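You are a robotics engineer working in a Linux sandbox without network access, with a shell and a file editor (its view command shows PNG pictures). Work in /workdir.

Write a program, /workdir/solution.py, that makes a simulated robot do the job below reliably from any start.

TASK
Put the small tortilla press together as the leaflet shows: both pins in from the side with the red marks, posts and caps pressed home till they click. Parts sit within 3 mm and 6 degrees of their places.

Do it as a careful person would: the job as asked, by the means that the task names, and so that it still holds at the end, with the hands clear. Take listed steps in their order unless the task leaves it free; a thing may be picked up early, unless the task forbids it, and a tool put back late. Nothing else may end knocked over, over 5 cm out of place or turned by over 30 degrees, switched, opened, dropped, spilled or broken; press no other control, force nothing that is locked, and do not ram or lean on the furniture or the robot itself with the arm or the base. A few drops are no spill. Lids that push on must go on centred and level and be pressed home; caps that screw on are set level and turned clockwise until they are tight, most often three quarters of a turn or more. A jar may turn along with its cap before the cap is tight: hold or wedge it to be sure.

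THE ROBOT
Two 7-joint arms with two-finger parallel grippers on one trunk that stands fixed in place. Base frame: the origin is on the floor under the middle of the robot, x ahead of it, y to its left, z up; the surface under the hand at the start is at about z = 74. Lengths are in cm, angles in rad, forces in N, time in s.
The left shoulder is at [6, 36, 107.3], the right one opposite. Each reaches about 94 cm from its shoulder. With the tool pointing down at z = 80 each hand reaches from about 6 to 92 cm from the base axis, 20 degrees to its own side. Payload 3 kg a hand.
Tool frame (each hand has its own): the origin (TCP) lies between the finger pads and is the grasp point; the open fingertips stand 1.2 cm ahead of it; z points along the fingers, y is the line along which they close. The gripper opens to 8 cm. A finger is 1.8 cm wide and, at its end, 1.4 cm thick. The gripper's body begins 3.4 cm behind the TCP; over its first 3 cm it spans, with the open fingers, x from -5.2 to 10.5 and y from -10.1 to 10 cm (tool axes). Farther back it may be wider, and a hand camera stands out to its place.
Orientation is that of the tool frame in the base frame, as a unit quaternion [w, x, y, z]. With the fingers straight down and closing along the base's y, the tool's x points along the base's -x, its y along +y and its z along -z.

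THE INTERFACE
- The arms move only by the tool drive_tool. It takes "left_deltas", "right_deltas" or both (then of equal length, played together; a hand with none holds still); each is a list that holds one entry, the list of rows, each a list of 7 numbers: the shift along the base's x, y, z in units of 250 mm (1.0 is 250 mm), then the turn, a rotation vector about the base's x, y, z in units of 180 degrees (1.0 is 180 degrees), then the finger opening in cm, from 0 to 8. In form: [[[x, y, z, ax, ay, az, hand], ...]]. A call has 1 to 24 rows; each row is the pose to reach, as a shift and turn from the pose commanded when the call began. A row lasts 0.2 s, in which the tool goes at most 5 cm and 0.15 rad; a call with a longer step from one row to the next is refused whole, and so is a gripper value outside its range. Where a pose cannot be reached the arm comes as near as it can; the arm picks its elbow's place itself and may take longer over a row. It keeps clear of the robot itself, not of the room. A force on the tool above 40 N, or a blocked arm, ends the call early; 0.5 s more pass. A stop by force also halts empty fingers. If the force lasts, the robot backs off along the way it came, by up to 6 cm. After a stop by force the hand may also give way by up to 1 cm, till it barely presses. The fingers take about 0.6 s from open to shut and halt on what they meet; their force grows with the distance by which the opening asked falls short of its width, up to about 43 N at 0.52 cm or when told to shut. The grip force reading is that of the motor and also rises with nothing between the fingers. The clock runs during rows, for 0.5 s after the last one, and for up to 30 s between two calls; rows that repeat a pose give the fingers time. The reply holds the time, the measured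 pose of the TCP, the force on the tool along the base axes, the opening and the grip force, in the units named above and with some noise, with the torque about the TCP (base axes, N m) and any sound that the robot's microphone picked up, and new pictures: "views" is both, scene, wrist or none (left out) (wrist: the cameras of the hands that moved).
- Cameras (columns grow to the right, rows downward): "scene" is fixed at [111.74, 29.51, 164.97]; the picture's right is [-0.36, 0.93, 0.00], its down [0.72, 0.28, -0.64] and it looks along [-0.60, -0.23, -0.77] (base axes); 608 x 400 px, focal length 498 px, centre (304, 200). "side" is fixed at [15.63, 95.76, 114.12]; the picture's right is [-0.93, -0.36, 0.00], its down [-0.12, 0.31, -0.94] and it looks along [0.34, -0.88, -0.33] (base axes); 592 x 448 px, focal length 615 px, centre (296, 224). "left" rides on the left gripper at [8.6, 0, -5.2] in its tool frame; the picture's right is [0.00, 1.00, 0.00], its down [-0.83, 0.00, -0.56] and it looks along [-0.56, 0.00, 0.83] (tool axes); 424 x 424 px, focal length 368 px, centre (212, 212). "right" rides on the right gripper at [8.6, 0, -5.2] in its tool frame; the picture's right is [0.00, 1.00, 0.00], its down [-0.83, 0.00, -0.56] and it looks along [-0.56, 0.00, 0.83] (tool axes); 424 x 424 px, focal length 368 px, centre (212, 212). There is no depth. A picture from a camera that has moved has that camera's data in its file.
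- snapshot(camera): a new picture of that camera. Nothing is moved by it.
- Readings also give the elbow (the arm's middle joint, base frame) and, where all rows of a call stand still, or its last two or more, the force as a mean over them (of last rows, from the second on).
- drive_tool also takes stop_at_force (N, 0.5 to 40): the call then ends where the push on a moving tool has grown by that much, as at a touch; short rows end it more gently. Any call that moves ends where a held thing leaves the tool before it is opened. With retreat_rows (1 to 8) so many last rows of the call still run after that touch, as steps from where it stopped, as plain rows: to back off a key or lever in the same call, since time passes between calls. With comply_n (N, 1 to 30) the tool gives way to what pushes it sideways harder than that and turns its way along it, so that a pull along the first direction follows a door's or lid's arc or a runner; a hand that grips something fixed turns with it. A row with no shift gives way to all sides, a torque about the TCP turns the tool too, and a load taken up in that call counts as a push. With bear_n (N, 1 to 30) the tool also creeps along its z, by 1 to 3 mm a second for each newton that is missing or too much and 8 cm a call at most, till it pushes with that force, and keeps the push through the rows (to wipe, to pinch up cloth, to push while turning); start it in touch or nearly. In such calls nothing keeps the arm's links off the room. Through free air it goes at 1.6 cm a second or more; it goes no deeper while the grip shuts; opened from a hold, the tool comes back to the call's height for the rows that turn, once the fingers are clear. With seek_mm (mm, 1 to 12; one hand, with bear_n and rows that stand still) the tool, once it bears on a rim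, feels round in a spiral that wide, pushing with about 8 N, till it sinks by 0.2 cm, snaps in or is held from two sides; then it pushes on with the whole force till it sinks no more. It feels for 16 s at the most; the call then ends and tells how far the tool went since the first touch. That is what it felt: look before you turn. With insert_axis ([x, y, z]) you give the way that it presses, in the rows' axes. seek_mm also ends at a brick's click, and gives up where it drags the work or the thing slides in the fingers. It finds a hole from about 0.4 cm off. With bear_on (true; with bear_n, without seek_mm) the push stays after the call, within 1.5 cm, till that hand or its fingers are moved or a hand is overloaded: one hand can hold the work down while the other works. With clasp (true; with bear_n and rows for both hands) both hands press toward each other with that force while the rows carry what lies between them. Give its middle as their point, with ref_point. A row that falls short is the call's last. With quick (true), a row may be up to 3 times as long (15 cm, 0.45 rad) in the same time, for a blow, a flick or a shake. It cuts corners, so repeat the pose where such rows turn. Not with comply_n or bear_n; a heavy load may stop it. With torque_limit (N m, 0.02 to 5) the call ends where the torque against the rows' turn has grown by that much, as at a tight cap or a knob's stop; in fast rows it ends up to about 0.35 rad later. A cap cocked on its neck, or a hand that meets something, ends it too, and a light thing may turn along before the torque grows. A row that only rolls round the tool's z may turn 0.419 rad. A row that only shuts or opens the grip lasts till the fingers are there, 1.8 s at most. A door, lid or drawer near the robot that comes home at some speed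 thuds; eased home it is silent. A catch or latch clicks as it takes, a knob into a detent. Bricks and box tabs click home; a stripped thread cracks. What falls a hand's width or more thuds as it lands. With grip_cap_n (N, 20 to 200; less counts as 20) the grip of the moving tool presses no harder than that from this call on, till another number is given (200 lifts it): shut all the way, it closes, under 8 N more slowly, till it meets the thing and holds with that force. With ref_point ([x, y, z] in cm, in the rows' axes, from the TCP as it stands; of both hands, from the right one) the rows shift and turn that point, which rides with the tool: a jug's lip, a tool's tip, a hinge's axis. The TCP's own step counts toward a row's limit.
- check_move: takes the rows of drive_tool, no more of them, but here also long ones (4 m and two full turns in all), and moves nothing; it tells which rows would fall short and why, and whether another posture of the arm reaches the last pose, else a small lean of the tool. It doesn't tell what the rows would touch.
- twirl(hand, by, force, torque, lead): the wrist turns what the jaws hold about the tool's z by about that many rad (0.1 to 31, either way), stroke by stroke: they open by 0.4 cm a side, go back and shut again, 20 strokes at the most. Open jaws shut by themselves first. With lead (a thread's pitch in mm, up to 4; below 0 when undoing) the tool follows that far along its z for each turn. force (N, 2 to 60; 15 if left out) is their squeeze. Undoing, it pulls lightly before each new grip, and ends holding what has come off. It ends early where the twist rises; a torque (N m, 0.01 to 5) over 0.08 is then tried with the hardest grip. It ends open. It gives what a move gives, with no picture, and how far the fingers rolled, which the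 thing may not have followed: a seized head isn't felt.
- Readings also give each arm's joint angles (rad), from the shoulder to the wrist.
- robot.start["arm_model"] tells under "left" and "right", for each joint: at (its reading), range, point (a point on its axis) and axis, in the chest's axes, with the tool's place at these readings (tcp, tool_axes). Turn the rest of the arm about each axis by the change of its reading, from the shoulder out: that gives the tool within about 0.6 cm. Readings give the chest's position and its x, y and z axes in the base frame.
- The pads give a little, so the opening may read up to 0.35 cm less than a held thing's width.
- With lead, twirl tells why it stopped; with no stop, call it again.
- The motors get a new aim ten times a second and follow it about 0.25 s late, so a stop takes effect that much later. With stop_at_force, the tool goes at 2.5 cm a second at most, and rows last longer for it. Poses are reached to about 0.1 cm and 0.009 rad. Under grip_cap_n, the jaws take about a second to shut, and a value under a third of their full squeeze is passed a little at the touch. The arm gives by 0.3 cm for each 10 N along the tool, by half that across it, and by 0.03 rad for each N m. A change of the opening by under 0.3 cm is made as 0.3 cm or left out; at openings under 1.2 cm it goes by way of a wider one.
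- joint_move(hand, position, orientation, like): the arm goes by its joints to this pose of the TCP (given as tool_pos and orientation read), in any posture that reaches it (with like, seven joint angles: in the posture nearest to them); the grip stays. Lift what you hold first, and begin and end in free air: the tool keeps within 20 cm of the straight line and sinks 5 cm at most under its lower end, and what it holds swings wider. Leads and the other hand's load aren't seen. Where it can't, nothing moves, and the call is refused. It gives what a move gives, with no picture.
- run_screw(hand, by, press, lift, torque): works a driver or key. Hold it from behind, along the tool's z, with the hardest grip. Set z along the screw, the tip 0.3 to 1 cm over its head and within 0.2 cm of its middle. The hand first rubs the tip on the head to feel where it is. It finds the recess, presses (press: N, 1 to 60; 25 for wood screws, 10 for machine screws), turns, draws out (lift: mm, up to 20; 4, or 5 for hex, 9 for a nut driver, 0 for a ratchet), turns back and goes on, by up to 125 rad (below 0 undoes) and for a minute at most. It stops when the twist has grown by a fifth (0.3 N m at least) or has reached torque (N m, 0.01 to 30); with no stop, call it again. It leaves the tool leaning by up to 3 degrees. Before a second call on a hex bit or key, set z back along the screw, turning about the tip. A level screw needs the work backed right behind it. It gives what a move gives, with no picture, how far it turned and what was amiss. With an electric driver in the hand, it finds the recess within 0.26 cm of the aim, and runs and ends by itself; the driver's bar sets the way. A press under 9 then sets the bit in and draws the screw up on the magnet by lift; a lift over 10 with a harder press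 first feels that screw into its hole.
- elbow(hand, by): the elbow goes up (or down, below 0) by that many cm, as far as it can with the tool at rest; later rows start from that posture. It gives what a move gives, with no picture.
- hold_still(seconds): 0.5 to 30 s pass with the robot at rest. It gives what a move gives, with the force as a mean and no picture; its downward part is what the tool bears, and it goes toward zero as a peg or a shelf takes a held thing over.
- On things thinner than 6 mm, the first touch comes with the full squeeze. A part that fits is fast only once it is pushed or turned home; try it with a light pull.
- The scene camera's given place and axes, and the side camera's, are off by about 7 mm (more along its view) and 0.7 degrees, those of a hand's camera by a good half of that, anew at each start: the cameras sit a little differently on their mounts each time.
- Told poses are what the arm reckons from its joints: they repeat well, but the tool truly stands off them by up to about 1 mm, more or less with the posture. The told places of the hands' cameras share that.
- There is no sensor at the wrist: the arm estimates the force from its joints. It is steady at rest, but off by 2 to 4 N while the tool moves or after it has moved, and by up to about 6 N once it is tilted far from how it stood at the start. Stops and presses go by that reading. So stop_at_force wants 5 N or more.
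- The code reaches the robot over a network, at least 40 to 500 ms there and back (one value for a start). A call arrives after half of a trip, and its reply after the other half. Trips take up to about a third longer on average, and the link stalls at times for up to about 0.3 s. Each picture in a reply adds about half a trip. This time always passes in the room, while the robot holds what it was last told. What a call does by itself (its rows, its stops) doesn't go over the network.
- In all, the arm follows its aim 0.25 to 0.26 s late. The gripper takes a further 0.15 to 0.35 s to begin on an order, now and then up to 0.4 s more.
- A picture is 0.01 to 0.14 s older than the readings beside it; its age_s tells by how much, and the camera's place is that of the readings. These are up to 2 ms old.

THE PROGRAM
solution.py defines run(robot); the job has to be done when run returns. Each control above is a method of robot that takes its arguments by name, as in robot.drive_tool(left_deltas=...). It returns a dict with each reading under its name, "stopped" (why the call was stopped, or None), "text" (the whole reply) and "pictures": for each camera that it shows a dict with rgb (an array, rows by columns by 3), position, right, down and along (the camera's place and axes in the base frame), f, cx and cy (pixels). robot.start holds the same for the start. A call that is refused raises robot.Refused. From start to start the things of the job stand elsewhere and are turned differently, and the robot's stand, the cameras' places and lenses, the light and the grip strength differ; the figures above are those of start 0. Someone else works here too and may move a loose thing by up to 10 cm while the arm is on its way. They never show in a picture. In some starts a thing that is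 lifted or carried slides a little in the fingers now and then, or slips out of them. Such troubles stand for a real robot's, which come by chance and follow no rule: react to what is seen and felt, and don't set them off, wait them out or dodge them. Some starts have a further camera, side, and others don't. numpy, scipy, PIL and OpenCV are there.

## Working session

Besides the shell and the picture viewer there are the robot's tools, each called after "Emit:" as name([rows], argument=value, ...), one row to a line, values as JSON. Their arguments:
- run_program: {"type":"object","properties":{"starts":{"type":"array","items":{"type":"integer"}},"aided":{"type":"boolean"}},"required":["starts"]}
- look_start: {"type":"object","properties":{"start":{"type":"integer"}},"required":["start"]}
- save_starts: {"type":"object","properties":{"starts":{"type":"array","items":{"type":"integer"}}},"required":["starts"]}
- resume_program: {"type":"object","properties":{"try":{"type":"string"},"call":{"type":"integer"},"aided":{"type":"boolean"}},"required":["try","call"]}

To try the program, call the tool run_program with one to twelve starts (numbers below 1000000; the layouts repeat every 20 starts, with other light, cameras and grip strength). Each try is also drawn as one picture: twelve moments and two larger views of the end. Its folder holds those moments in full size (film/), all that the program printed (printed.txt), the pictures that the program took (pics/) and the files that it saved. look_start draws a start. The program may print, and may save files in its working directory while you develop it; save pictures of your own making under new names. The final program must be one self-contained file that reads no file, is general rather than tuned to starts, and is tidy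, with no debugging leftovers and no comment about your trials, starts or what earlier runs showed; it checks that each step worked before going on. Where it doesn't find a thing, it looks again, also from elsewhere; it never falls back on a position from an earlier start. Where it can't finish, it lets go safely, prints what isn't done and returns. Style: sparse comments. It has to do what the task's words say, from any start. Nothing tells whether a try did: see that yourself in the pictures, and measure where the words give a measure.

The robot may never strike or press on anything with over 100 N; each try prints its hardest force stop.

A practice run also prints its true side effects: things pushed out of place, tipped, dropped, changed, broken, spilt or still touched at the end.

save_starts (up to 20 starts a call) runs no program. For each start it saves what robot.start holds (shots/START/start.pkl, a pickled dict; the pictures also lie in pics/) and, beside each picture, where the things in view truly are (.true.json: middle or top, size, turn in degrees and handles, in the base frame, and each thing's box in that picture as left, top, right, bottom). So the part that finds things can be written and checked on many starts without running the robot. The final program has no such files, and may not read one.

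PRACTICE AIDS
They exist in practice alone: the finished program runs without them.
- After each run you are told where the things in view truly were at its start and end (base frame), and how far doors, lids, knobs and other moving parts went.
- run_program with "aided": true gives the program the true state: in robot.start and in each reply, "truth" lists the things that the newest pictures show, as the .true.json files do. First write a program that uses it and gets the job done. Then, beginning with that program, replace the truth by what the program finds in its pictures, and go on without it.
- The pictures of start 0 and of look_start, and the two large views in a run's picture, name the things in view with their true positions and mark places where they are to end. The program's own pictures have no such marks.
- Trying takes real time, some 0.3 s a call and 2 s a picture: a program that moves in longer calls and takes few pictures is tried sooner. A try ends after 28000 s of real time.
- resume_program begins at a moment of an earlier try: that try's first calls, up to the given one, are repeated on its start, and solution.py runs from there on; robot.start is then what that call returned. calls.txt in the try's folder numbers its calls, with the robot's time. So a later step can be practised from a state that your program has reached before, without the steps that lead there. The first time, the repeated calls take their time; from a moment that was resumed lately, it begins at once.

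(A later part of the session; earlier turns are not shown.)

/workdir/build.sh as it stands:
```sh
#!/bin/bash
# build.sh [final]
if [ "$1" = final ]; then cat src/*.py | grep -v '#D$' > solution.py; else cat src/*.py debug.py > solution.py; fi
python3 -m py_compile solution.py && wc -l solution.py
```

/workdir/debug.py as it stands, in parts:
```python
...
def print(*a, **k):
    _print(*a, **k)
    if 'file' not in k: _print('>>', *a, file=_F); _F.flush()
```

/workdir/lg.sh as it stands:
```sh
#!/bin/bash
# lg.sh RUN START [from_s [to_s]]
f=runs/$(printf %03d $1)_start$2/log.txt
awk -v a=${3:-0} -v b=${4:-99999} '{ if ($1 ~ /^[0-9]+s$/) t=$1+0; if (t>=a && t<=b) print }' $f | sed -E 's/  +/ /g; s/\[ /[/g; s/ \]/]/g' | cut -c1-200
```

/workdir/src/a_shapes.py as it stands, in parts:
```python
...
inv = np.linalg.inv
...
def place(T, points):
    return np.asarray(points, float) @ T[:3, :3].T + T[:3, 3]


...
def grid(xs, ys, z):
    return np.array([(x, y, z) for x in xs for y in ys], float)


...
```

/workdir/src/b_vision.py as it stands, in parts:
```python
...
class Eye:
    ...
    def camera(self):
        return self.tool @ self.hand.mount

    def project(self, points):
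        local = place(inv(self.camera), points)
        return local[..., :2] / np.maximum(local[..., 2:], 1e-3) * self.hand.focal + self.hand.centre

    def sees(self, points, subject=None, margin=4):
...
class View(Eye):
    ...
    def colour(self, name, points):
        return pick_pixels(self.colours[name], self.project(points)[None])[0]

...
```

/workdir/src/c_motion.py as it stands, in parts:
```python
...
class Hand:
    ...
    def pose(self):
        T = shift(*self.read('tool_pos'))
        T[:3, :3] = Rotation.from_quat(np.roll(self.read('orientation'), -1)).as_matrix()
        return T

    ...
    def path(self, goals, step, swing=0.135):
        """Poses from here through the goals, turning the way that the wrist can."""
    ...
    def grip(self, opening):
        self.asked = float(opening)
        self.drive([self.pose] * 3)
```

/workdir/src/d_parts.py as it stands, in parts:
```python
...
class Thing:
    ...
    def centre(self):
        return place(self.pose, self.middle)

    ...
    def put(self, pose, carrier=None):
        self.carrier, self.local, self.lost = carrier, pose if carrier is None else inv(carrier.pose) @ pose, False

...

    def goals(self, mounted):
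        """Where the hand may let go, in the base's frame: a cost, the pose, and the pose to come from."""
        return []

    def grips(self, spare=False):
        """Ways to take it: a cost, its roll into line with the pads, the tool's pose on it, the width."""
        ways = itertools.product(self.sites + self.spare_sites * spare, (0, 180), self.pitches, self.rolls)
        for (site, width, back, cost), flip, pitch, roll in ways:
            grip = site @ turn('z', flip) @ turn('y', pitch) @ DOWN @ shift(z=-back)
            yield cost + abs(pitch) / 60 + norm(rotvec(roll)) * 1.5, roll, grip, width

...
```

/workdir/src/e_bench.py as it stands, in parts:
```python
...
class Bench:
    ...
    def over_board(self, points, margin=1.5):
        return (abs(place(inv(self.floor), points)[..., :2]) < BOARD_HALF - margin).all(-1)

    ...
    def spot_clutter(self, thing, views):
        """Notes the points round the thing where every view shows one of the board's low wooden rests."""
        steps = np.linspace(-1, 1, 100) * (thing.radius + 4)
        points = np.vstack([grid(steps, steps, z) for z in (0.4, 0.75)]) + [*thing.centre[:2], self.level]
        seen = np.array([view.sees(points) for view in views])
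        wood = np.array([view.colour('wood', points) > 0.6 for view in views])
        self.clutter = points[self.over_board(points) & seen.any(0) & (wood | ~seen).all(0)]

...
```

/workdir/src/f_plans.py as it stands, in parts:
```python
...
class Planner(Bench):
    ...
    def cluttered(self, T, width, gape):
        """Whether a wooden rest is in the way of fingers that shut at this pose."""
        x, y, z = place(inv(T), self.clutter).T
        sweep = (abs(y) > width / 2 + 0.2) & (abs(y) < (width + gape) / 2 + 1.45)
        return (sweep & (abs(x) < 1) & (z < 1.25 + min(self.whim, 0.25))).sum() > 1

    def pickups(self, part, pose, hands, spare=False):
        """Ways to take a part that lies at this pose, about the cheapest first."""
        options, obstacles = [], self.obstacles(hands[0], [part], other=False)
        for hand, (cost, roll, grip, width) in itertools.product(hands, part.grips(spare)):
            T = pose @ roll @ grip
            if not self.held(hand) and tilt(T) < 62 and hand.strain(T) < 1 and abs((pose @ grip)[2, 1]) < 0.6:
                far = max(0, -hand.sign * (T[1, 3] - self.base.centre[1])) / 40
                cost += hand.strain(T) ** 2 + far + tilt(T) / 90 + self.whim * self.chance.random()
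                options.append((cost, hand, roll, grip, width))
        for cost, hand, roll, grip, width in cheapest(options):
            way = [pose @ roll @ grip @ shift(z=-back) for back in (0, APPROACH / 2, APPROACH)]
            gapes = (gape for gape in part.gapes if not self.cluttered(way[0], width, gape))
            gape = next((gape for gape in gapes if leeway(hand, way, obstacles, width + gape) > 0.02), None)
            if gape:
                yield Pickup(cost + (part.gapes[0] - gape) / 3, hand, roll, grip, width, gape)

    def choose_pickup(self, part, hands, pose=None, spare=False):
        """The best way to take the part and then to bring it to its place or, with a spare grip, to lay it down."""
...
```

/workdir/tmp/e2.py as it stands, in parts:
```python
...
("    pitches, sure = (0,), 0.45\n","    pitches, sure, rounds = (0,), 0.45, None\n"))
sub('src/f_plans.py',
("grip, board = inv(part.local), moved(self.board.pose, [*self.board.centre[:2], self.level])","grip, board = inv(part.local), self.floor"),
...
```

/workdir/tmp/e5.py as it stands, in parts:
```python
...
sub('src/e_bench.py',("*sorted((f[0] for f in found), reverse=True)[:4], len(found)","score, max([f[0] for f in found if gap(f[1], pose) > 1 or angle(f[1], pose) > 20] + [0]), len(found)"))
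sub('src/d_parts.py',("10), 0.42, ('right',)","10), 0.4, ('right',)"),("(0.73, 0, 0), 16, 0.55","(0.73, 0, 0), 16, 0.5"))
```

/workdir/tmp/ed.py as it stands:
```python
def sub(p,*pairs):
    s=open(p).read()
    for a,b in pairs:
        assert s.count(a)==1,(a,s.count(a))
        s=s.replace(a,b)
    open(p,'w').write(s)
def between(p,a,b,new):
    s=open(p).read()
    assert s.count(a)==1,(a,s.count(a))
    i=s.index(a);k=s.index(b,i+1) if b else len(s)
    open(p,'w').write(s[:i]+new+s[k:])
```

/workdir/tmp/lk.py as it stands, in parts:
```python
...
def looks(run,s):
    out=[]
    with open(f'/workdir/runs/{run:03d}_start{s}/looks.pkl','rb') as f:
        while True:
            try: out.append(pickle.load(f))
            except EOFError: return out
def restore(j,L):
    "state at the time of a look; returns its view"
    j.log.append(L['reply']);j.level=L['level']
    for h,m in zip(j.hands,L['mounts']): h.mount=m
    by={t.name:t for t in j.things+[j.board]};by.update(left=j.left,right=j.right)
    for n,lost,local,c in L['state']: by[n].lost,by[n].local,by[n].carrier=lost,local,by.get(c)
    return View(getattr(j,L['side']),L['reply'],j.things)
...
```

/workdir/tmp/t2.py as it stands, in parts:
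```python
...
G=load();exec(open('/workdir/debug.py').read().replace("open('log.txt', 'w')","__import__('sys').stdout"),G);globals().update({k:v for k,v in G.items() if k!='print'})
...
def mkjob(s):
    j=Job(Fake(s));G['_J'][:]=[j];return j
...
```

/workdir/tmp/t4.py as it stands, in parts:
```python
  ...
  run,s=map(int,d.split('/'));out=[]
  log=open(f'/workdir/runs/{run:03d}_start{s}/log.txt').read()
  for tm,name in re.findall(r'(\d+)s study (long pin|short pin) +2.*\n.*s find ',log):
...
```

```bash
cd /workdir && cat src/g_job.py debug.py tmp/lk.py tmp/ed.py
```

```text
# ---------------------------------------------------------------- the job

X = np.array([1.0, 0.0, 0.0])
# Where to feel for an opening: a point, and three rings round it.
RINGS = [(0, 0)] + [(r * np.cos(a), r * np.sin(a)) for r, start in ((1, 90), (1.73, 0), (2.1, 90))
                    for a in np.radians(start + np.array([0, 180, 120, 300, 60, 240]))]
MOST_FAILURES = 9


class Job(Planner):
    def steer(self, hand, T, point=(0, 0, 0)):
        """A short move that brings this point of the tool exactly to its place; turns come in coarse steps."""
        if angle(hand.pose, T) > 0.6:
            hand.move(T, step=0.8)
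        hand.slide(place(T, point) - place(hand.pose, point), 0.5)
        self.check_hold(hand)

    def steer_part(self, hand, part, goal):
        self.steer(hand, self.base.pose @ goal @ inv(part.local), place(part.local, part.key))

    def offset(self, part, goal):
        """How far the part's key point is from its goal, in the base's axes."""
        return place(inv(self.base.pose) @ part.pose, part.key) - place(goal, part.key)

    def take(self, part, views, pickup):
        """Shuts the hand on the part; tells whether the part was still there."""
        _, hand, roll, grip, width, gape = pickup
        note('take', part, None, hand.side, pickup.cost, tilt(part.pose @ roll @ grip), width, gape)  #D
        if hand.wound:
            self.park(hand)
        self.go(hand, part.pose @ roll @ grip @ shift(z=-APPROACH), width + gape)
        if not self.refit(part, views + [self.look(hand)]):
            self.search(part)
            return False
        T = part.pose @ roll @ grip
        self.steer(hand, T @ shift(z=1.0 - APPROACH))
        if isinstance(part, Cap) and abs(grip[0, 0]) > 0.99:
            self.feel_for_cap(hand, part, T)
            T = part.pose @ roll @ grip
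            hand.slide(T[:3, 2] * (T[2, 3] - hand.pose[2, 3]) / T[2, 2])
        elif hand.feel(T[:3, 3] - hand.pose[:3, 3], 0.25) and gap(hand.pose, T) > 0.35:
            raise Trouble(f'the fingers met something on their way to the {part.name}')
        hand.grip(0)
        note('gripped', part, None, hand.opening, width)  #D
        if not -0.4 < hand.opening - width < 0.3:
            raise Trouble(f'the fingers missed the {part.name}')
        if part is not self.base:
            self.cradles.append(part.body())
            slip = inv(hand.pose) @ T
            settled = shift(slip[0, 3], 0, slip[2, 3]) @ turn('y', np.degrees(rotvec(slip)[1]))
            part.put(hand.pose @ settled @ inv(grip), hand)
        return True

    def feel_for_cap(self, hand, cap, T):
        """The fingertips find the walls of the cap's cradle, or else the board: that gives the cap's height."""
        touched = hand.feel(T[:3, 3] - hand.pose[:3, 3] + 1.4 * T[:3, 2], 0.1, 5)
        height = lowest(solid(finger_boxes(hand.opening), hand.pose))
        below = cap.pose[2, 3] - height
        note('cap touch', cap, None, touched, height - self.level, below)  #D
        if not touched or below < -0.25:
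            raise Trouble(f'the fingers did not get beside the {cap.name}')
        cap.put(moved(cap.pose, [*cap.pose[:2, 3], height + (0.2 if below < 0.55 else 0.88)]))

    def let_go(self, hand, carrier=None, gape=1.0):
        part = self.held(hand)
        if part:
            part.put(part.pose, carrier)
        hand.grip(min(8.0, hand.opening + gape))
        hand.slide(-APPROACH * hand.pose[:3, 2])

    def set_down(self, hand):
        part = self.held(hand)
        with contextlib.suppress(Trouble):
            self.park(hand.other)
        release, rest = self.choose_spot(hand, part)
        note('set down', part, rest, release, tilt(release @ inv(part.local)))  #D
        self.go(hand, shift(z=3) @ release @ inv(part.local))
        hand.feel(-3 * UP, 0.2)
        self.let_go(hand)
        part.put(part.tidy(rest))

    def fetch(self, part):
        """Gets the part into a hand that can bring it to its place, if need be by laying it down anew."""
        pickup = None
        for _ in range(7):
            if part.carrier in self.hands:
                if self.deliveries(part.carrier, part, inv(part.local), part.carrier.opening):
                    return part.carrier
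                self.set_down(part.carrier)
                pickup = None
            if not part.known:
                self.search(part)
            pickup = self.choose_pickup(part, self.hands) or pickup
            hand = pickup.hand if pickup else self.nearest_hand(part.centre)
            views = self.examine(hand, part)
            if views:
                choices = itertools.product((False, True), (hand, hand.other))
                pickup = next(filter(None, (self.choose_pickup(part, [h], spare=s) for s, h in choices)), None)
                if not pickup:
                    self.make_room(part)
                elif pickup.hand is hand and self.take(part, views, pickup):
                    self.lift(hand)
        raise Trouble(f'the {part.name} could not be picked up')

    def lift(self, hand):
        hand.slide(3 * UP, 0.75)
        self.check_hold(hand)

    def make_room(self, part):
        """Lays a loose part that is in the fingers' way elsewhere."""
        for other in self.neighbours(part):
            pickup = self.choose_pickup(other, self.hands, spare=True)
            views = pickup and self.examine(pickup.hand, other)
            if pickup:
                pickup = views and self.choose_pickup(other, [pickup.hand], spare=True)
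                if pickup and self.take(other, views, pickup):
                    self.lift(pickup.hand)
                    self.set_down(pickup.hand)
                return
        raise Trouble(f'there is no way to take the {part.name}')

    def measure_held(self, hand, part, own, views):
        """Fits the part in the hand against the base, in the hand's own view and in those of the other hand."""
        base, steady = self.base.pose, spread(0.02, 0.02, 0.01, 0.01, 0.01, 0.05)
        frames = [fit(self.base.figure, base, [own], steady, FINE, self.base)[0]] + [base] * len(views)
        tool, found = inv(base) @ hand.pose, []
        slips = itertools.product((0, -0.6, 0.6), (0, -0.6, 0.6), (0, -8, 8))
        for (x, z, pitch), reaches in itertools.product(sorted(slips, key=np.count_nonzero), (FINE, WIDE[1:])):
            first = tool @ shift(x, 0, z) @ turn('y', pitch) @ part.local
            pose, score = fit(part.shape, first, [own, *views], part.wobble, reaches, part, frames, tool)
            change = gap(pose, tool @ part.local) + angle(pose, tool @ part.local) / 8
            found.append((0.05 * change - score, score, pose))
            if len(found) == 2 and cheapest(found)[0][1] > 0.62:
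                break
        _, score, pose = cheapest(found)[0]
        note('held', part, base @ pose, score, len(found), inv(tool) @ pose @ inv(part.local))  #D
        if score < 0.25:
            raise Trouble(f'the {part.name} is not seen in the hand')
        part.put(base @ pose, hand)

    def bring(self, part):
        """Holds the part before its place and measures how it stands there; returns the hand and the goal."""
        hand = self.fetch(part)
        self.park(hand.other)
        _, first, hover = self.deliveries(hand, part, inv(part.local), hand.opening)[0]
        self.go(hand, self.base.pose @ hover @ inv(part.local))
        own = self.look(hand)
        views = self.study(hand.other, [part, self.base], place(part.pose, part.key), 19)
        self.park(hand.other)
        self.check_hold(hand)
        self.see_base(views)
        if isinstance(part, Pin):
            self.check_laid(part.through, views)
        self.measure_held(hand, part, own, views)
        part.brought = len(self.log)
        for _, goal, _ in self.deliveries(hand, part, inv(part.local), hand.opening):
            if gap(goal, first) < 3.5 and angle(goal, first) < 60:
                note('goal', part, None, goal)  #D
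                return hand, goal
        raise Trouble(f'the {part.name} cannot be brought to its place as it is held')

    def enter(self, hand, part, before, way, depth, probes):
        """Feels for an opening from beside the pose before it, till the part goes in this deep."""
        axes = self.base.pose[:3, :3]
        for probe in probes:
            self.steer_part(hand, part, shift(*probe) @ before)
            hand.feel((depth + 0.3) * axes @ way, 0.1, 5, 2 if isinstance(part, Pin) else 1)
            reached = self.offset(part, before) @ way
            note('probe', part, None, *probe, reached, *hand.read('ft_force'))  #D
            if reached > depth:
                part.put(shift(*-axes @ probe) @ part.pose, hand)
                return
            hand.slide(-reached * axes @ way)
        hand.slide(-1.5 * axes @ way)
        raise Trouble(f'the {part.name} does not find its way in')

    def clicked(self, part):
        lines = [line for reply in self.log[part.brought:] for line in reply['text'].splitlines()]
        return any(line.startswith('heard') and ('snap' in line or 'click' in line) for line in lines)

    def press(self, part, pushes, step):
        """Each hand pushes its way in small steps till the part clicks, and eases off; tells whether it clicked."""
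        force = 0
        for _ in range(int(3.2 / step)):
            if self.clicked(part) or force > 32:
                break
            rows = {}
            for hand, way in pushes:
                poses = hand.line(step * way, 0.07)
                rows.update(hand.rows(poses + poses[-1:] * 2, hand.pose))
            self.log.append(self.robot.drive_tool(**rows))
            force = max(-hand.read('ft_force') @ way for hand, way in pushes)
            if self.log[-1]['stopped']:
                break
        note('press', part, None, self.clicked(part), force, _)  #D
        for hand, way in pushes:
            hand.slide(-0.02 * max(force, 0) * way)
        return self.clicked(part)

    def seat_post(self, post):
        hand, goal = self.bring(post)
        before = shift(z=SOCKET_TOP - SOCKET_FLOOR + 0.3) @ goal
        self.enter(hand, post, before, -UP, 0.9, [(0.1 * x, 0.1 * y, 0) for x, y in RINGS])
        hand.feel(-(self.offset(post, goal)[2] + 0.1) * UP, force=8)
        note('post down', post, None, *self.offset(post, goal))  #D
        down = self.offset(post, goal)[2] < 0.6 or self.clicked(post)
        if not (down and self.press(post, [(hand, -UP)], 0.2)):
            hand.feel(3 * UP, 0.3, 10)
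            raise Trouble(f'the {post.name} did not click home')
        self.let_go(hand, self.base, 0.8)
        post.put(self.base.pose @ goal, self.base)

    def place_base(self):
        """Slides and turns the base where it stands awkwardly and a better place can be had."""
        for _ in range(3):
            drag = self.choose_drag(sorted(self.hands, key=lambda h: h.strain(shift(*self.base.centre) @ DOWN)))
            if not drag:
                return
            hand = drag[0].hand
            self.empty_hands()
            views = self.examine(hand, self.base)
            drag = views and self.choose_drag([hand])
            if drag and self.take(self.base, views, drag[0]):
                grip, way = inv(self.base.pose) @ hand.pose, drag[1]
                hand.move(*(B @ grip for B in way[1:]), step=1.0)
                now = hand.pose @ inv(grip)
                self.base.put(shift(*now[:2, 3], way[0][2, 3]) @ turn('z', heading(now[:3, 0])))
                self.let_go(hand)
                self.examine(hand, self.base)

    def lay(self, part):
        hand, goal = self.bring(part)
        probes = [(x, 0, 0) for x in (0, 0.12, -0.12, 0.24, -0.24, 0.36, -0.36)]
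        self.enter(hand, part, shift(z=part.rise - 0.3) @ goal, -UP, 1.0, probes)
        hand.feel(-(self.offset(part, goal)[2] + 0.5) * UP)
        note('laid', part, None, *self.offset(part, goal))  #D
        if self.offset(part, goal)[2] > 0.5:
            hand.slide(3 * UP, 0.5)
            raise Trouble(f'the {part.name} did not go down into its place')
        self.let_go(hand, self.base)
        part.put(self.base.pose @ part.seat, self.base)
        views = self.study(hand, [part, self.base], place(part.pose, part.key), 22)
        self.see_base(views)
        self.check_laid(part, views)

    def check_laid(self, part, views):
        """The lid or the lever has to lie with its hole in line; else it counts as loose again."""
        if not self.refit(part, views, spread(0.5, 0.5, 0.15, 1, 1, 3)):
            part.lose()
            raise Trouble(f'the {part.name} is not on the press')
        off = self.offset(part, part.seat)
        note('checked', part, None, *off, angle(part.local, part.seat))  #D
        if abs(off[1]) > 0.2 or abs(off[2]) > 0.3 or angle(part.local, part.seat) > 3:
            part.put(part.pose)
            raise Trouble(f'the hole of the {part.name} is out of line')

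    def on_axis(self, hand, part, reach):
        """Whether a loose pin or cap is seen to sit on its axis already, at most this far out."""
        def near():
            off = self.offset(part, part.seat)
            return part.carrier is None and abs(off[0]) < reach and norm(off[1:]) < 0.6

        if not part.known:
            self.search(part)
        views = near() and self.examine(hand, part)
        if views:
            self.see_base(views)
        return near()

    def insert_pin(self, pin):
        if not self.on_axis(self.right, pin, pin.length - 2):
            self.thread(pin)
        self.push_home(pin)
        self.right.slide(1.5 * self.base.pose[:3, 0])

    def thread(self, pin):
        hand, goal = self.bring(pin)
        inward, before = -self.base.pose[:3, 0], moved(goal, place(pin.seat, [0.45 - pin.length, 0, 0]))
        self.enter(hand, pin, before, -X, 0.95, [(0, 0.17 * y, 0.17 * z) for y, z in RINGS])
        for _ in range(3):
            if self.offset(pin, goal)[0] > 0.25 and not hand.empty:
                hand.feel(self.offset(pin, goal)[0] * inward, 0.15, 7)
        note('pin in', pin, None, *self.offset(pin, goal))  #D
        if self.offset(pin, goal)[0] > 0.5 and not hand.empty:
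            hand.slide((self.offset(pin, before)[0] - 1) * inward, 0.4)
            raise Trouble(f'the {pin.name} is blocked')
        self.let_go(hand)

    def push_home(self, pin, beside=()):
        """Shut fingers push the pin's head up to the wood and stay there, leaning clear of these poses of the other hand."""
        hand, base = self.right, self.base.pose
        out = shift(*(max(0, self.offset(pin, pin.seat)[0]) + 2) * base[:3, 0])
        for lean in (0, 12, 22, 30, 38):
            home = base @ pusher(1, pin.face + 1.6, pin.axis, lean)
            clear = all(clearance(hand_body(home, 0.1), solid(PADDED_HAND, T)) > 0.3 for T in beside)
            if clear and self.travel(hand, out @ home, 0.0) and hand.check([shift(*-0.6 * base[:3, 0]) @ home])[0]:
                break
        else:
            raise Trouble(f'the right hand has no clear way to the head of the {pin.name}')
        for _ in range(3):
            touched = hand.feel(home[:3, 3] - hand.pose[:3, 3] - 0.6 * base[:3, 0], 0.12)
            short = (hand.pose - home)[:3, 3] @ base[:3, 0]
            if short < 0.3:
                break
        note('home', pin, None, touched, short, lean)  #D
        pin.put(base @ pin.seat @ shift(-short), self.base)
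        if not touched or abs(short) > 0.35:
            pin.put(pin.pose)
            hand.slide(1.5 * base[:3, 0])
            raise Trouble(f'the {pin.name} is not home')

    def put_cap(self, cap):
        """The cap is set on the pin's tip; then the two hands press cap and head toward each other."""
        if self.on_axis(self.left, cap, 1.3):
            self.park(self.left)
            self.push_home(cap.pin, [self.base.pose @ pusher(-1, cap.seat[0, 3] - 0.6, cap.axis)])
        else:
            self.slip_on(cap)
        base, out = self.base.pose, self.offset(cap, cap.seat)[0]
        inward = base[:3, 0]
        self.go(self.left, base @ pusher(-1, cap.seat[0, 3] + out - 1.6, cap.axis), 0.0)
        self.left.feel(1.6 * inward, 0.1, 5)
        clicked = self.press(cap, [(self.left, inward), (self.right, -inward)], 0.12)
        cap.put(base @ cap.seat, self.base if clicked else None)
        self.left.slide(-1.5 * inward)
        self.right.slide(0.5 * inward)
        self.right.feel(-1.3 * inward, 0.1, 5)
        note('head', cap, None, (inv(base) @ self.right.pose)[:3, 3])  #D
        self.right.slide(1.5 * inward)
        if not clicked:
            raise Trouble(f'the {cap.name} did not click home')

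    def slip_on(self, cap):
        hand, goal = self.bring(cap)
        base = self.base.pose
        inward, before = base[:3, 0], moved(goal, place(cap.seat, [-1.4, 0, 0]))
        self.push_home(cap.pin, [base @ goal @ inv(cap.local), base @ pusher(-1, cap.seat[0, 3] - 0.6, cap.axis)])
        backing = self.right.pose
        for y, z in 0.15 * np.array(RINGS):
            self.steer_part(hand, cap, shift(0, y, z) @ before)
            hand.feel(1.45 * inward, 0.07, 5, 2)
            on = self.offset(cap, before)[0] - (self.right.pose - backing)[:3, 3] @ inward - 0.4
            note('cap on', cap, None, y, z, on)  #D
            if on > 0.5:
                self.let_go(hand, None, 0.6)
                return
            hand.slide(-(self.offset(cap, before)[0] + 0.1) * inward)
            if gap(self.right.pose, backing) > 0.2:
                self.steer(self.right, backing)
        self.right.slide(1.5 * inward)
        raise Trouble(f'the {cap.name} does not go onto its pin')

    def mount(self, part):
        if not self.surveyed:
            self.survey()
        if not self.base.known:
            self.search(self.base)
        if part not in (*self.posts, self.lever):
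            self.place_base()
        {Post: self.seat_post, Pin: self.insert_pin, Cap: self.put_cap}.get(type(part), self.lay)(part)

    def empty_hands(self, keep=None):
        for hand in self.hands:
            if self.held(hand) not in (None, keep):
                self.set_down(hand)

    def back_off(self):
        """Empty hands go to their rests; a load stays low over the table."""
        for hand in self.hands:
            if not self.held(hand):
                if hand.asked == 0 and not hand.empty:
                    hand.grip(min(8.0, hand.opening + 1))
                if not self.travel(hand, raised(hand.pose, self.level + 14)):
                    hand.feel(3 * UP, 0.4, 10)
        for hand in sorted(self.hands, key=lambda h: gap(h.pose, h.rest)):
            if not self.held(hand):
                self.park(hand)

    def attempt(self, *actions):
        """Runs the actions till one goes wrong; tells whether none did."""
        try:
            for action in actions:
                action()
        except (Trouble, self.robot.Refused) as trouble:
            print(f'Trouble: {trouble}.')
            return False
        return True

    @property
    def missing(self):
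        return [part for part in self.parts if part.carrier is not self.base]

    def assemble(self):
        failures = collections.Counter()
        while self.missing and max(failures.values(), default=0) < MOST_FAILURES:
            part = self.missing[0]
            self.whim, regrip = 0.3 * failures[part], failures[part] % 3 == 2
            if not self.attempt(lambda: self.empty_hands(None if regrip else part), lambda: self.mount(part)):
                failures[part] += 1
                self.attempt(self.back_off)

    def clear_away(self):
        for _ in range(3):
            if all([self.attempt(action) for action in (self.back_off, self.empty_hands, self.back_off)]):
                return


def run(robot):
    job = Job(robot)
    DEBUG(job)  #D
    job.assemble()
    job.clear_away()
    print('Not done: ' + ', '.join(part.name for part in job.missing) + '.' if job.missing else 'The press is together.')


import pickle, time as _time, atexit
np.set_printoptions(precision=2, suppress=True, linewidth=200)
_J = []
_F = open('log.txt', 'w')
_LOOKS = []
_NAME = {BASE: ('press base', (0, -.8, 2.5)), LID: ('press lid', (0, 1.53, 1.72)), POST: ('press post', (0, 0, 4.03)), LEVER: ('press lever', (0, 11.8, 0)),
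         LONG_PIN: ('long hinge pin', (5.65, 0, 0)), SHORT_PIN: ('short lever pin', (3.65, 0, 0)), CAP: ('pin cap', (0, 0, 0))}
def DEBUG(job): _J.append(job)
def _fmt(x):
    if isinstance(x, np.ndarray) and x.shape == (4, 4): return '[%s | %s]' % (' '.join('%.2f' % v for v in x[:3, 3]), ' '.join('%.1f' % v for v in np.degrees(rotvec(x))))
    if isinstance(x, tuple): return '(' + ','.join(map(_fmt, x)) + ')'
    return '%.2f' % x if isinstance(x, (float, np.floating)) else str(x)
def _true(job, thing, pose):
    if thing.shape not in _NAME: return ''
    name, mid = _NAME[thing.shape]
    for r in job.log[::-1][:40]:
        ts = [t for t in r.get('truth') or [] if t['name'] == name] if r.get('pictures') else []
        if ts:
            t = min(ts, key=lambda t: norm(place(pose, mid) - t['centre']))
            return ' ERR %s tilt %s' % (place(pose, mid) - t['centre'], t.get('tilt'))
    return ''
def note(what, thing, pose, *values):
    job = _J[0] if _J else None
    if what == 'CHECK':
        if 'fall short' in pose:
            text = pose[pose.find('fall short'):]
            print('   check', thing.side, text[:130].split('\n')[0], file=_F)
        return
    if what == 'LOOK':
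        r = job.log[-1]
        state = [(t.name, t.lost, t.local, getattr(t.carrier, 'side', getattr(t.carrier, 'name', None))) for t in job.things + [job.board]]
        with open('looks.pkl', 'ab') as f: pickle.dump(dict(side=thing.side, reply={k: v for k, v in r.items() if k != 'text'}, state=state, level=job.level, mounts=[h.mount for h in job.hands]), f)
        return
    if what == 'CALL':
        extra = [l for l in pose['text'].split('\n') if l.startswith('heard')]
        if pose['stopped'] and 'as much as was asked' not in pose['stopped']: extra.append(pose['stopped'][:200])
        if gap(thing.pose, values[0]) > 1.5 and not pose['stopped']: extra.append('short by %.1f' % gap(thing.pose, values[0]))
        if extra: print('  !', '%.0fs' % pose['time'], thing.side, thing.pose[:3, 3], extra, file=_F)
        return
    where = '' if pose is None else '@%s %.0f' % (place(pose, thing.middle), heading(pose[:3, 0]))
    print('%.0fs' % (job.log[-1]['time'] if job else 0), what, thing.name if thing else '', where, *map(_fmt, values), _true(job, thing, pose) if job and pose is not None else '', file=_F)
    _F.flush()
_print = print
def print(*a, **k):
    _print(*a, **k)
    if 'file' not in k: _print('>>', *a, file=_F); _F.flush()
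import sys; sys.path.insert(0,'/workdir/tmp')
from t2 import *
def looks(run,s):
    out=[]
    with open(f'/workdir/runs/{run:03d}_start{s}/looks.pkl','rb') as f:
        while True:
            try: out.append(pickle.load(f))
            except EOFError: return out
def restore(j,L):
    "state at the time of a look; returns its view"
    j.log.append(L['reply']);j.level=L['level']
    for h,m in zip(j.hands,L['mounts']): h.mount=m
    by={t.name:t for t in j.things+[j.board]};by.update(left=j.left,right=j.right)
    for n,lost,local,c in L['state']: by[n].lost,by[n].local,by[n].carrier=lost,local,by.get(c)
    return View(getattr(j,L['side']),L['reply'],j.things)
def upto(run,s,t,n):
    "job at the last look before time t, with the last n views"
    Ls=[L for L in looks(run,s) if L['reply']['time']<=t][-n:];j=mkjob(s%20)
    return j,[restore(j,L) for L in Ls],Ls
def overlay(V,items,fn='/workdir/tmp/a.png',k=2,crop=None):
    ims=[]
    for v in V:
        im=cv2.resize(v.rgb[...,::-1].astype(np.uint8),None,fx=k,fy=k,interpolation=cv2.INTER_CUBIC)
        for th,T in items:
            p,uv,_,_=v.outline(th.figure,T,th)
            for u in uv: cv2.circle(im,tuple(int(x) for x in (u+.5)*k),1 if k>2 else 0,(0,255,0),-1)
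        if crop is not None:
            c=np.clip((v.project(np.array([crop[0]]))[0]*k).astype(int),crop[1],424*k-crop[1]);im=im[c[1]-crop[1]:c[1]+crop[1],c[0]-crop[1]:c[0]+crop[1]]
        ims.append(im[::-1,::-1])
    cv2.imwrite(fn,np.hstack(ims))
def sub(p,*pairs):
    s=open(p).read()
    for a,b in pairs:
        assert s.count(a)==1,(a,s.count(a))
        s=s.replace(a,b)
    open(p,'w').write(s)
def between(p,a,b,new):
    s=open(p).read()
    assert s.count(a)==1,(a,s.count(a))
    i=s.index(a);k=s.index(b,i+1) if b else len(s)
    open(p,'w').write(s[:i]+new+s[k:])
```

```bash
cd /workdir && python3 - <<'E'
import sys; sys.path.insert(0,'tmp')
from ed import *
sub('src/d_parts.py',('''    def grips(self, spare=False):
''','''    def by_touch(self, grip):
        """Whether the fingers find their height for this grip by touch."""
        return False

    def grips(self, spare=False):
'''),('''    def goals(self, mounted):
        for roll in (0, -15, 15, -30, -34, -38):''','''    def by_touch(self, grip):
        return abs(grip[0, 0]) > 0.99

    def goals(self, mounted):
        for roll in (0, -15, 15, -30, -34, -38):'''))
sub('src/g_job.py',("if isinstance(part, Cap) and abs(grip[0, 0]) > 0.99:","if part.by_touch(grip):"))
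sub('src/f_plans.py',("if not self.cluttered(way[0], width, gape))","if part.by_touch(grip) or not self.cluttered(way[0], width, gape))"))
E
./build.sh; ls tmp; cat tmp/t2.py; ./lg.sh 24 8 690 800
```

```text
1893 solution.py
X1.pkl
X2.pkl
X3.pkl
a.png
b.png
b1.pkl
b1.py
b2.py
b3.py
b4.py
c.png
cal2.pkl
col.py
e.py
e1.py
e2.py
e3.py
e4.py
e5.py
e6.py
ed.py
leaf.png
lib.py
lk.py
m0.png
m12.png
m18.png
m6.png
o1.png
o1.txt
o2.txt
o7.png
s10.png
s2.png
s7.png
t1.py
t2.py
t3.py
t4.py
t5.py
t6.py
t7.py
t8.py
t9.py
tab.py
v.py
v1.py
v2.py
v3.py
v4.py
v5.py
import sys,time,pickle,os; sys.path.insert(0,'/workdir')
from devlib import *
G=load();exec(open('/workdir/debug.py').read().replace("open('log.txt', 'w')","__import__('sys').stdout"),G);globals().update({k:v for k,v in G.items() if k!='print'})
def truepose(t):
    T=shift(*t['centre'])@turn('z',t['yaw']);n=t['name']
    return {'press base':T@shift(0,.8,-2.5),'press lid':T@shift(0,-1.53,-1.72),'press post':T@shift(0,0,-4.03),'press lever':T@shift(0,-11.8,0),
      'long hinge pin':T@turn('z',-90)@shift(-5.65),'short lever pin':T@turn('z',-90)@shift(-3.65),'pin cap':T@turn('z',-90),'grey work board':T@turn('z',90),'tortilla press leaflet':T@turn('z',90)@shift(-9.35,0,-13.2)@turn('y',29)}.get(n)
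NAME={BASE:'press base',LID:'press lid',POST:'press post',LEVER:'press lever',LONG_PIN:'long hinge pin',SHORT_PIN:'short lever pin',CAP:'pin cap',BOARD:'grey work board',LEAFLET:'tortilla press leaflet'}
class Fake:
    def __init__(s,n): s.start=pickle.load(open(f'/workdir/shots/{n}/start.pkl','rb'))
def mkjob(s):
    j=Job(Fake(s));G['_J'][:]=[j];return j
def views(j,D,names):
    out=[]
    for n in names:
        p=D['pics'][n];r={**j.robot.start,**p['read'],'pictures':{p['side']:p}};h=getattr(j,p['side'])
        r[h.other.side+'_tool_pos']=h.other.rest[:3,3];j.log.append(r);out.append(View(h,r,j.things))
    return out
if __name__=='__main__':
  G['note']=lambda w,t,p,*v: LAST.append(v)
  for s in map(int,sys.argv[1:]):
    LAST=[];j=mkjob(s);D=pickle.load(open(f'/workdir/runs/004_start{s}/exp3.pkl','rb'));V=views(j,D,['o0','o1','o2','o3']);out=[]
    def rep(t,t0):
        tr=[truepose(x) for x in D['truth'] if x['name']==NAME[t.shape]]
        e=min([(round(float(gap(t.pose,T)),1),round(angle(t.pose,T))) for T in tr]) if t.known and tr else None
        out.append(f"{t.name[:5]} {e} {LAST[-1][0]:.2f}")
    table=(15,-60),(105,80)
    t0=time.time();j.find(j.board,V,*table,cell=.5,yaws=(-20,20),least=.05);rep(j.board,t0)
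    t0=time.time();j.find_setting(V);rep(j.leaflet,t0)
    t0=time.time();j.find(j.base,V,*j.on_board(8),least=.1);rep(j.base,t0)
    for h in j.hands: j.base.put(calibrate(h,views(j,D,[f'{h.side}{i}' for i in(1,2,3,6)]),j.base)[0])
    for t in(j.board,j.leaflet): t0=time.time();j.find_setting(V);rep(t,t0)
    for t in(j.lid,j.lever,*j.posts,*j.pins,*j.caps): t0=time.time();j.find(t,V,*j.on_board(9));rep(t,t0)
    print(s,'; '.join(out))
692s study lever 2 60 0.06 0.05 0.06 
692s see base @[50.83 15.24 77.92] -90 0.67 0.68 0.02 ERR [0.03 0.04 0.02] tilt 0
692s refit lever @[53.61 15.32 82.54] -89 0.78 0.85 ERR [0.01 0.12 -0.06] tilt 0
692s checked lever 0.01 -0.01 -0.03 0.51 
705s study short pin 2 66 0.02 0.02 0.02 
705s find short pin @[51.07 -13.36 76.18] 89 0.59 0.26 23 ERR [-0.03 0.04 -0.02] tilt 90
705s take short pin right 0.61 0.05 1.72 1.80 
714s refit short pin @[51.09 -13.36 76.18] 90 0.60 0.69 ERR [-0. 0.04 -0.02] tilt 90
719s gripped short pin 1.70 1.72 
 ! 723s right [46.82 -8. 82.68] ['stopped in row 8 (right hand): the held thing left the tool; the commanded pose is now the measured one']
>> Trouble: the short pin slipped out of the right hand.
742s study short pin 2 24 0.04 0.04 0.09 
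742s find short pin @[48.36 -6.86 75.86] 89 0.37 0.34 127 ERR [0.07 0.04 -0.09] tilt 94
778s study short pin 2 63 0.02 0.02 0.02 
778s find short pin @[48.29 -6.85 75.92] 89 0.71 0.27 23 ERR [0.01 0.05 -0.03] tilt 94
778s take short pin right 0.60 4.36 1.72 1.80 
793s unwind right [-0.08 -0.46 -0.44 2.61 -0.23 0.97 -0.34] 
799s refit short pin @[48.3 -6.85 75.92] 89 0.58 0.50 ERR [0.02 0.04 -0.03] tilt 94
>> Trouble: the fingers met something on their way to the short pin.
```

```bash
cd /workdir/tmp && cat > t10.py <<'E'
from lk import *
import re
G['note']=lambda *a:None
for a in sys.argv[1:]:
    run,s=map(int,a.split('/'));out=[]
    Ls=looks(run,s)
    for l in open(f'/workdir/runs/{run:03d}_start{s}/log.txt'):
        m=re.match(r"(\d+)s take (.*?)  +(left|right) ",l)
        if not m: continue
        t=int(m[1])+.6;S=[L for L in Ls if L['reply']['time']<=t][-2:];j=mkjob(s%20);V=[restore(j,L) for L in S]
        nxt=[L for L in Ls if L['reply']['time']>t][0];th=[x for x in j.things if x.name==m[2]][0]
        if th is j.base: continue
        for n,lost,local,c in nxt['state']:
            if n==th.name: th.put(local)
        h=getattr(j,m[3]);a0=j.choose_pickup(th,[h]);j.spot_clutter(th,V);a1=j.choose_pickup(th,[h]);j.whim=1e-9
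        f=lambda p:None if p is None else (round(p.cost,2),p.gape)
        if f(a0)!=f(a1): out.append((m[1],m[2],f(a0),f(a1)))
    print(a,out)
E
python3 t10.py 24/4 24/5 24/6 24/7 24/8 24/9 24/11 24/19; ls ../runs | grep -E '02[0-3]'
```

```text
24/4 [('643', 'lever', (np.float64(0.67), 1.8), (np.float64(1.02), 1.8))]
24/5 [('630', 'lever', (np.float64(0.81), 1.8), (np.float64(1.54), 1.8))]
24/6 []
24/7 [('550', 'lever', (np.float64(0.7), 1.8), (np.float64(1.4), 1.8))]
24/8 [('778', 'short pin', (np.float64(0.52), 1.8), None), ('823', 'short pin', (np.float64(0.52), 1.8), None), ('854', 'short pin', (np.float64(0.52), 1.8), None), ('899', 'short pin', (np.float64(0.52), 1.8), None), ('931', 'short pin', (np.float64(0.52), 1.8), None), ('975', 'short pin', (np.float64(0.53), 1.8), None), ('1007', 'short pin', (np.float64(0.52), 1.8), None), ('1050', 'short pin', (np.float64(0.52), 1.8), None)]
24/9 [('748', 'long pin', (np.float64(0.84), 1.8), None), ('783', 'long pin', (np.float64(0.84), 1.8), None), ('820', 'long pin', (np.float64(0.84), 1.8), None), ('851', 'long pin', (np.float64(0.85), 1.8), None), ('884', 'long pin', (np.float64(0.84), 1.8), None), ('927', 'long pin', (np.float64(0.84), 1.8), None), ('961', 'long pin', (np.float64(0.84), 1.8), None)]
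24/11 []
24/19 [('423', 'long pin', (np.float64(1.83), 0.6), None), ('620', 'lever', (np.float64(0.56), 1.8), (np.float64(1.26), 1.8))]
020_start1
021_start1
022_start1
022_start12
022_start3
022_start9
023_start11
023_start15
023_start19
023_start3
023_start7
023_start9
```

```bash
cd /workdir && python3 resume.py 24 8 778
```

```text
1893 solution.py
try 024_start8 call 395 time 777.9
```

```bash
cd /workdir && ./build.sh && ./lg.sh 24 19 330 470 && cd tmp && cat > t11.py <<'E'
from lk import *
G['note']=lambda *a:None
ims=[]
for run,s,t,name,side in ((24,5,630,'lever','left'),(24,19,423,'long pin','right')):
    Ls=looks(run,s);t+=.6;S=[L for L in Ls if L['reply']['time']<=t][-2:];j=mkjob(s%20);V=[restore(j,L) for L in S]
    nxt=[L for L in Ls if L['reply']['time']>t][0];th=[x for x in j.things if x.name==name][0]
    for n,lost,local,c in nxt['state']:
        if n==th.name: th.put(local)
    h=getattr(j,S[-1]['side']);a0=j.choose_pickup(th,[h]);j.spot_clutter(th,V)
    T=th.pose@a0.roll@a0.grip;x,y,z=place(inv(T),j.clutter).T;w,g=a0.width,a0.gape
    bad=(abs(y)>w/2+.2)&(abs(y)<(w+g)/2+1.45)&(abs(x)<1)&(z<1.25);print(np.c_[x,y,z][bad], T[:3,3],j.level)
    row=[]
    for v in V:
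        im=cv2.resize(v.rgb[...,::-1].astype(np.uint8),None,fx=2,fy=2,interpolation=cv2.INTER_CUBIC)
        for u,b in zip(v.project(j.clutter),bad): cv2.circle(im,tuple(int(q) for q in (u+.5)*2),2 if b else 0,(0,0,255) if b else (0,255,0),-1)
        row.append(im[::-1,::-1][124:724,124:724])
    ims.append(np.hstack(row))
cv2.imwrite('a.png',np.vstack(ims))
E
python3 t11.py
```

```text
1893 solution.py
332s study lid 2 59 0.01 0.01 0.02 
332s find lid @[43.37 44.72 77.25] 14 0.77 0.42 15 ERR [0.06 0.05 0.07] tilt 0
332s refit short pin's cap @[37.53 29.23 76.26] 86 0.61 0.61 ERR [-0.27 -0.57 -0.14] tilt 90
332s take lid left 0.65 0.18 3.00 1.80 
342s refit lid @[43.37 44.7 77.25] 14 0.69 0.68 ERR [0.06 0.03 0.07] tilt 0
349s gripped lid 3.00 3.00 
375s study lid 2 2 0.03 0.03 0.03 
379s see base @[40.39 10.89 77.97] -89 0.65 0.66 0.02 ERR [-0.01 -0.01 0.07] tilt 0
379s held lid @[42.61 10.87 83.03] -89 0.70 2 [-0.03 0.00 -0.04 | -0.0 -0.2 0.0] ERR [-0.06 -0.03 0.05] tilt 0
379s goal lid [0.00 -0.10 2.80 | 0.0 0.0 0.0] 
384s probe lid 0 0 0 1.26 0.80 0.00 -3.20 
387s laid lid -0.01 0.02 -0.01 
403s study lid 2 58 0.02 0.03 0.02 
403s see base @[40.42 10.94 77.99] -89 0.63 0.63 0.02 ERR [0.02 0.04 0.09] tilt 0
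403s refit lid @[42.65 11.01 80.08] -89 0.63 0.67 ERR [-0.02 0.01 0.1] tilt 0
403s checked lid 0.00 0.03 -0.02 0.30 
423s study long pin 2 56 0.01 0.02 0.02 
423s find long pin @[43.1 -16.14 76.21] 88 0.80 0.33 23 ERR [0.02 -0.04 0.01] tilt 90
423s refit lever @[46.71 -23.31 76.32] 178 0.88 0.93 ERR [0.01 -0.01 0.02] tilt 0
423s take long pin right 1.83 0.03 1.72 0.60 
439s unwind right [0.04 -0.48 -0.55 2.6 -0.29 0.99 -0.29] 
444s refit long pin @[43.09 -16.14 76.21] 88 0.71 0.69 ERR [0.01 -0.04 0.01] tilt 90
450s gripped long pin 1.66 1.72 
 check left fall short: row 4 (row 4: the arm would meet the other arm; short by 5.1 cm and 0.035 rad; no clear posture reaches the last pose 
 check left fall short: row 4 (row 4: the arm would meet the other arm; short by 4.9 cm and 0.017 rad; no clear posture reaches the last pose 
468s study long pin 2 1 0.03 0.04 0.04 
[[ 0.94 -1.57  0.79]
 [ 0.6  -1.56  0.79]
 [ 0.25 -1.54  0.79]
 [-0.09 -1.52  0.79]
 [-0.43 -1.51  0.79]
 [-0.78 -1.49  0.79]] [ 35.69 -27.79  76.78] 75.24868266128519
[[ 0.85 -2.24  1.09]
 [ 0.64 -2.24  1.09]
 [ 0.42 -2.23  1.09]
 [ 0.84 -2.46  1.09]
 [ 0.63 -2.45  1.09]
 [ 0.41 -2.44  1.09]
 [ 0.2  -2.44  1.09]
 [-0.01 -2.43  1.09]
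 [-0.23 -2.42  1.09]
 [-0.44 -2.42  1.09]
 [-0.65 -2.41  1.09]
 [-0.87 -2.4   1.09]] [ 42.91 -21.73  77.11] 75.2753204781028
```

View /workdir/tmp/a.png

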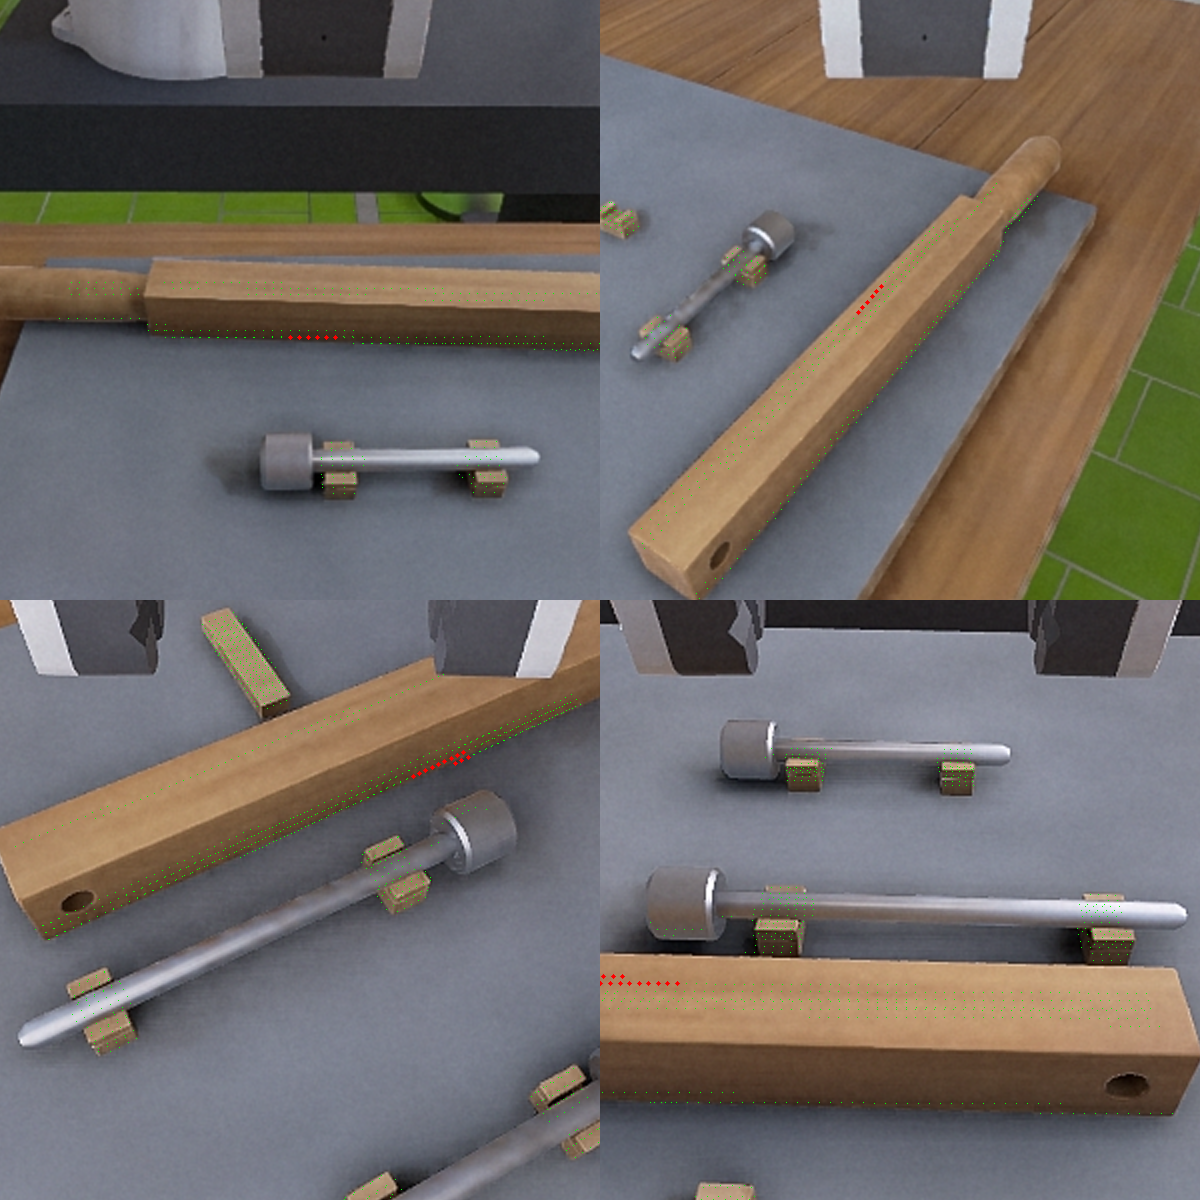

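```bash
cd /workdir && python3 - <<'E'
import sys; sys.path.insert(0,'tmp')
from ed import *
between('src/e_bench.py','    def spot_clutter','    def examine','''    def spot_clutter(self, thing, views):
        """Notes the points round the thing where every view shows wood that no known thing accounts for."""
        steps = np.linspace(-1, 1, 100) * (thing.radius + 4)
        points = np.vstack([grid(steps, steps, z) for z in (0.4, 0.75)]) + [*thing.centre[:2], self.level]
        seen, bare = False, False
        for view in views:
            rays = points - view.camera[:3, 3]
            behind = points + rays * (self.level - points[:, 2:]) / rays[:, 2:]
            free = cv2.erode(view.sees(behind).reshape(-1, len(steps)).astype(np.uint8), None).ravel() > 0
            seen, bare = seen | free, bare | (view.sees(points) & (view.colour('wood', points) < 0.6))
        self.clutter = points[self.over_board(points) & seen & ~bare]

''')
E
./build.sh && cd tmp && python3 t10.py 24/4 24/5 24/6 24/7 24/8 24/9 24/11 24/19 22/1 22/12 22/3 22/9 23/15 23/3 23/9
```

```text
1897 solution.py
24/4 []
24/5 []
24/6 []
24/7 []
24/8 [('778', 'short pin', (np.float64(0.52), 1.8), None), ('823', 'short pin', (np.float64(0.52), 1.8), None), ('854', 'short pin', (np.float64(0.52), 1.8), None), ('899', 'short pin', (np.float64(0.52), 1.8), None), ('931', 'short pin', (np.float64(0.52), 1.8), None), ('975', 'short pin', (np.float64(0.53), 1.8), None), ('1007', 'short pin', (np.float64(0.52), 1.8), None), ('1050', 'short pin', (np.float64(0.52), 1.8), None)]
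24/9 [('748', 'long pin', (np.float64(0.84), 1.8), None), ('783', 'long pin', (np.float64(0.84), 1.8), None), ('820', 'long pin', (np.float64(0.84), 1.8), None), ('851', 'long pin', (np.float64(0.85), 1.8), None), ('884', 'long pin', (np.float64(0.84), 1.8), None), ('927', 'long pin', (np.float64(0.84), 1.8), None), ('961', 'long pin', (np.float64(0.84), 1.8), None)]
24/11 []
24/19 [('423', 'long pin', (np.float64(1.83), 0.6), None)]
22/1 []
22/12 []
22/3 []
22/9 []
23/15 []
23/3 []
23/9 []
```

```bash
cd /workdir/tmp && sed -i "s/if n==th.name: th.put(local)/if not lost and c is None: [x for x in j.things+[j.board] if x.name==n][0].put(local)/" t10.py t11.py && python3 t10.py 24/19 && python3 t11.py
```

```text
24/19 []
[] [ 35.69 -27.79  76.78] 75.24868266128519
[] [ 42.91 -21.73  77.11] 75.2753204781028
```

```bash
cd /workdir && python3 resume.py 24 8 778
```

```text
1897 solution.py
try 024_start8 call 395 time 777.9
```

Emit:
resume_program(try="024_start8", call=395, aided=true)

```text
start 8: the program ran to its end; ended at 976 s after 110 calls; force stops 0; side effects: none; picture: runs/028_start8/film.png
truly, at the start (base frame, cm): press base middle [55.6, 15.0, 77.7], turned -91.0 degrees; press lid middle [65.0, 45.7, 76.9], turned -5.0 degrees; press lever middle [67.2, -11.6, 76.9], turned 179.0 degrees; long hinge pin middle [58.1, -11.2, 76.2], turned 180.0 degrees; short lever pin middle [51.1, -12.8, 76.2], turned 180.0 degrees; press post middle [45.5, 29.1, 79.2], turned -91.0 degrees; press post middle [45.3, 1.1, 79.2], turned -91.0 degrees; pin cap middle [58.7, 34.0, 76.4], turned -1.0 degrees; pin cap middle [51.7, 34.0, 76.4], turned -1.0 degrees; tortilla press leaflet middle [85.8, 4.8, 87.3], turned -91.0 degrees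; grey work board middle [56.4, 15.0, 75.1], turned -91.0 degrees
truly, at the end (base frame, cm): press base middle [50.8, 15.2, 77.7], turned -90.0 degrees; press lid middle [53.1, 15.3, 79.7], turned -90.0 degrees; press lever middle [53.6, 15.2, 82.6], turned -90.0 degrees; long hinge pin middle [60.6, 15.1, 79.0], turned -180.0 degrees; short lever pin middle [41.8, 15.1, 82.6], turned 0.0 degrees; press post middle [41.8, 17.3, 80.3], turned -90.0 degrees; press post middle [41.8, 13.1, 80.3], turned -90.0 degrees; pin cap middle [60.6, 21.3, 79.0], turned 0.0 degrees; pin cap middle [41.8, 19.3, 82.6], turned 0.0 degrees
missing []
```

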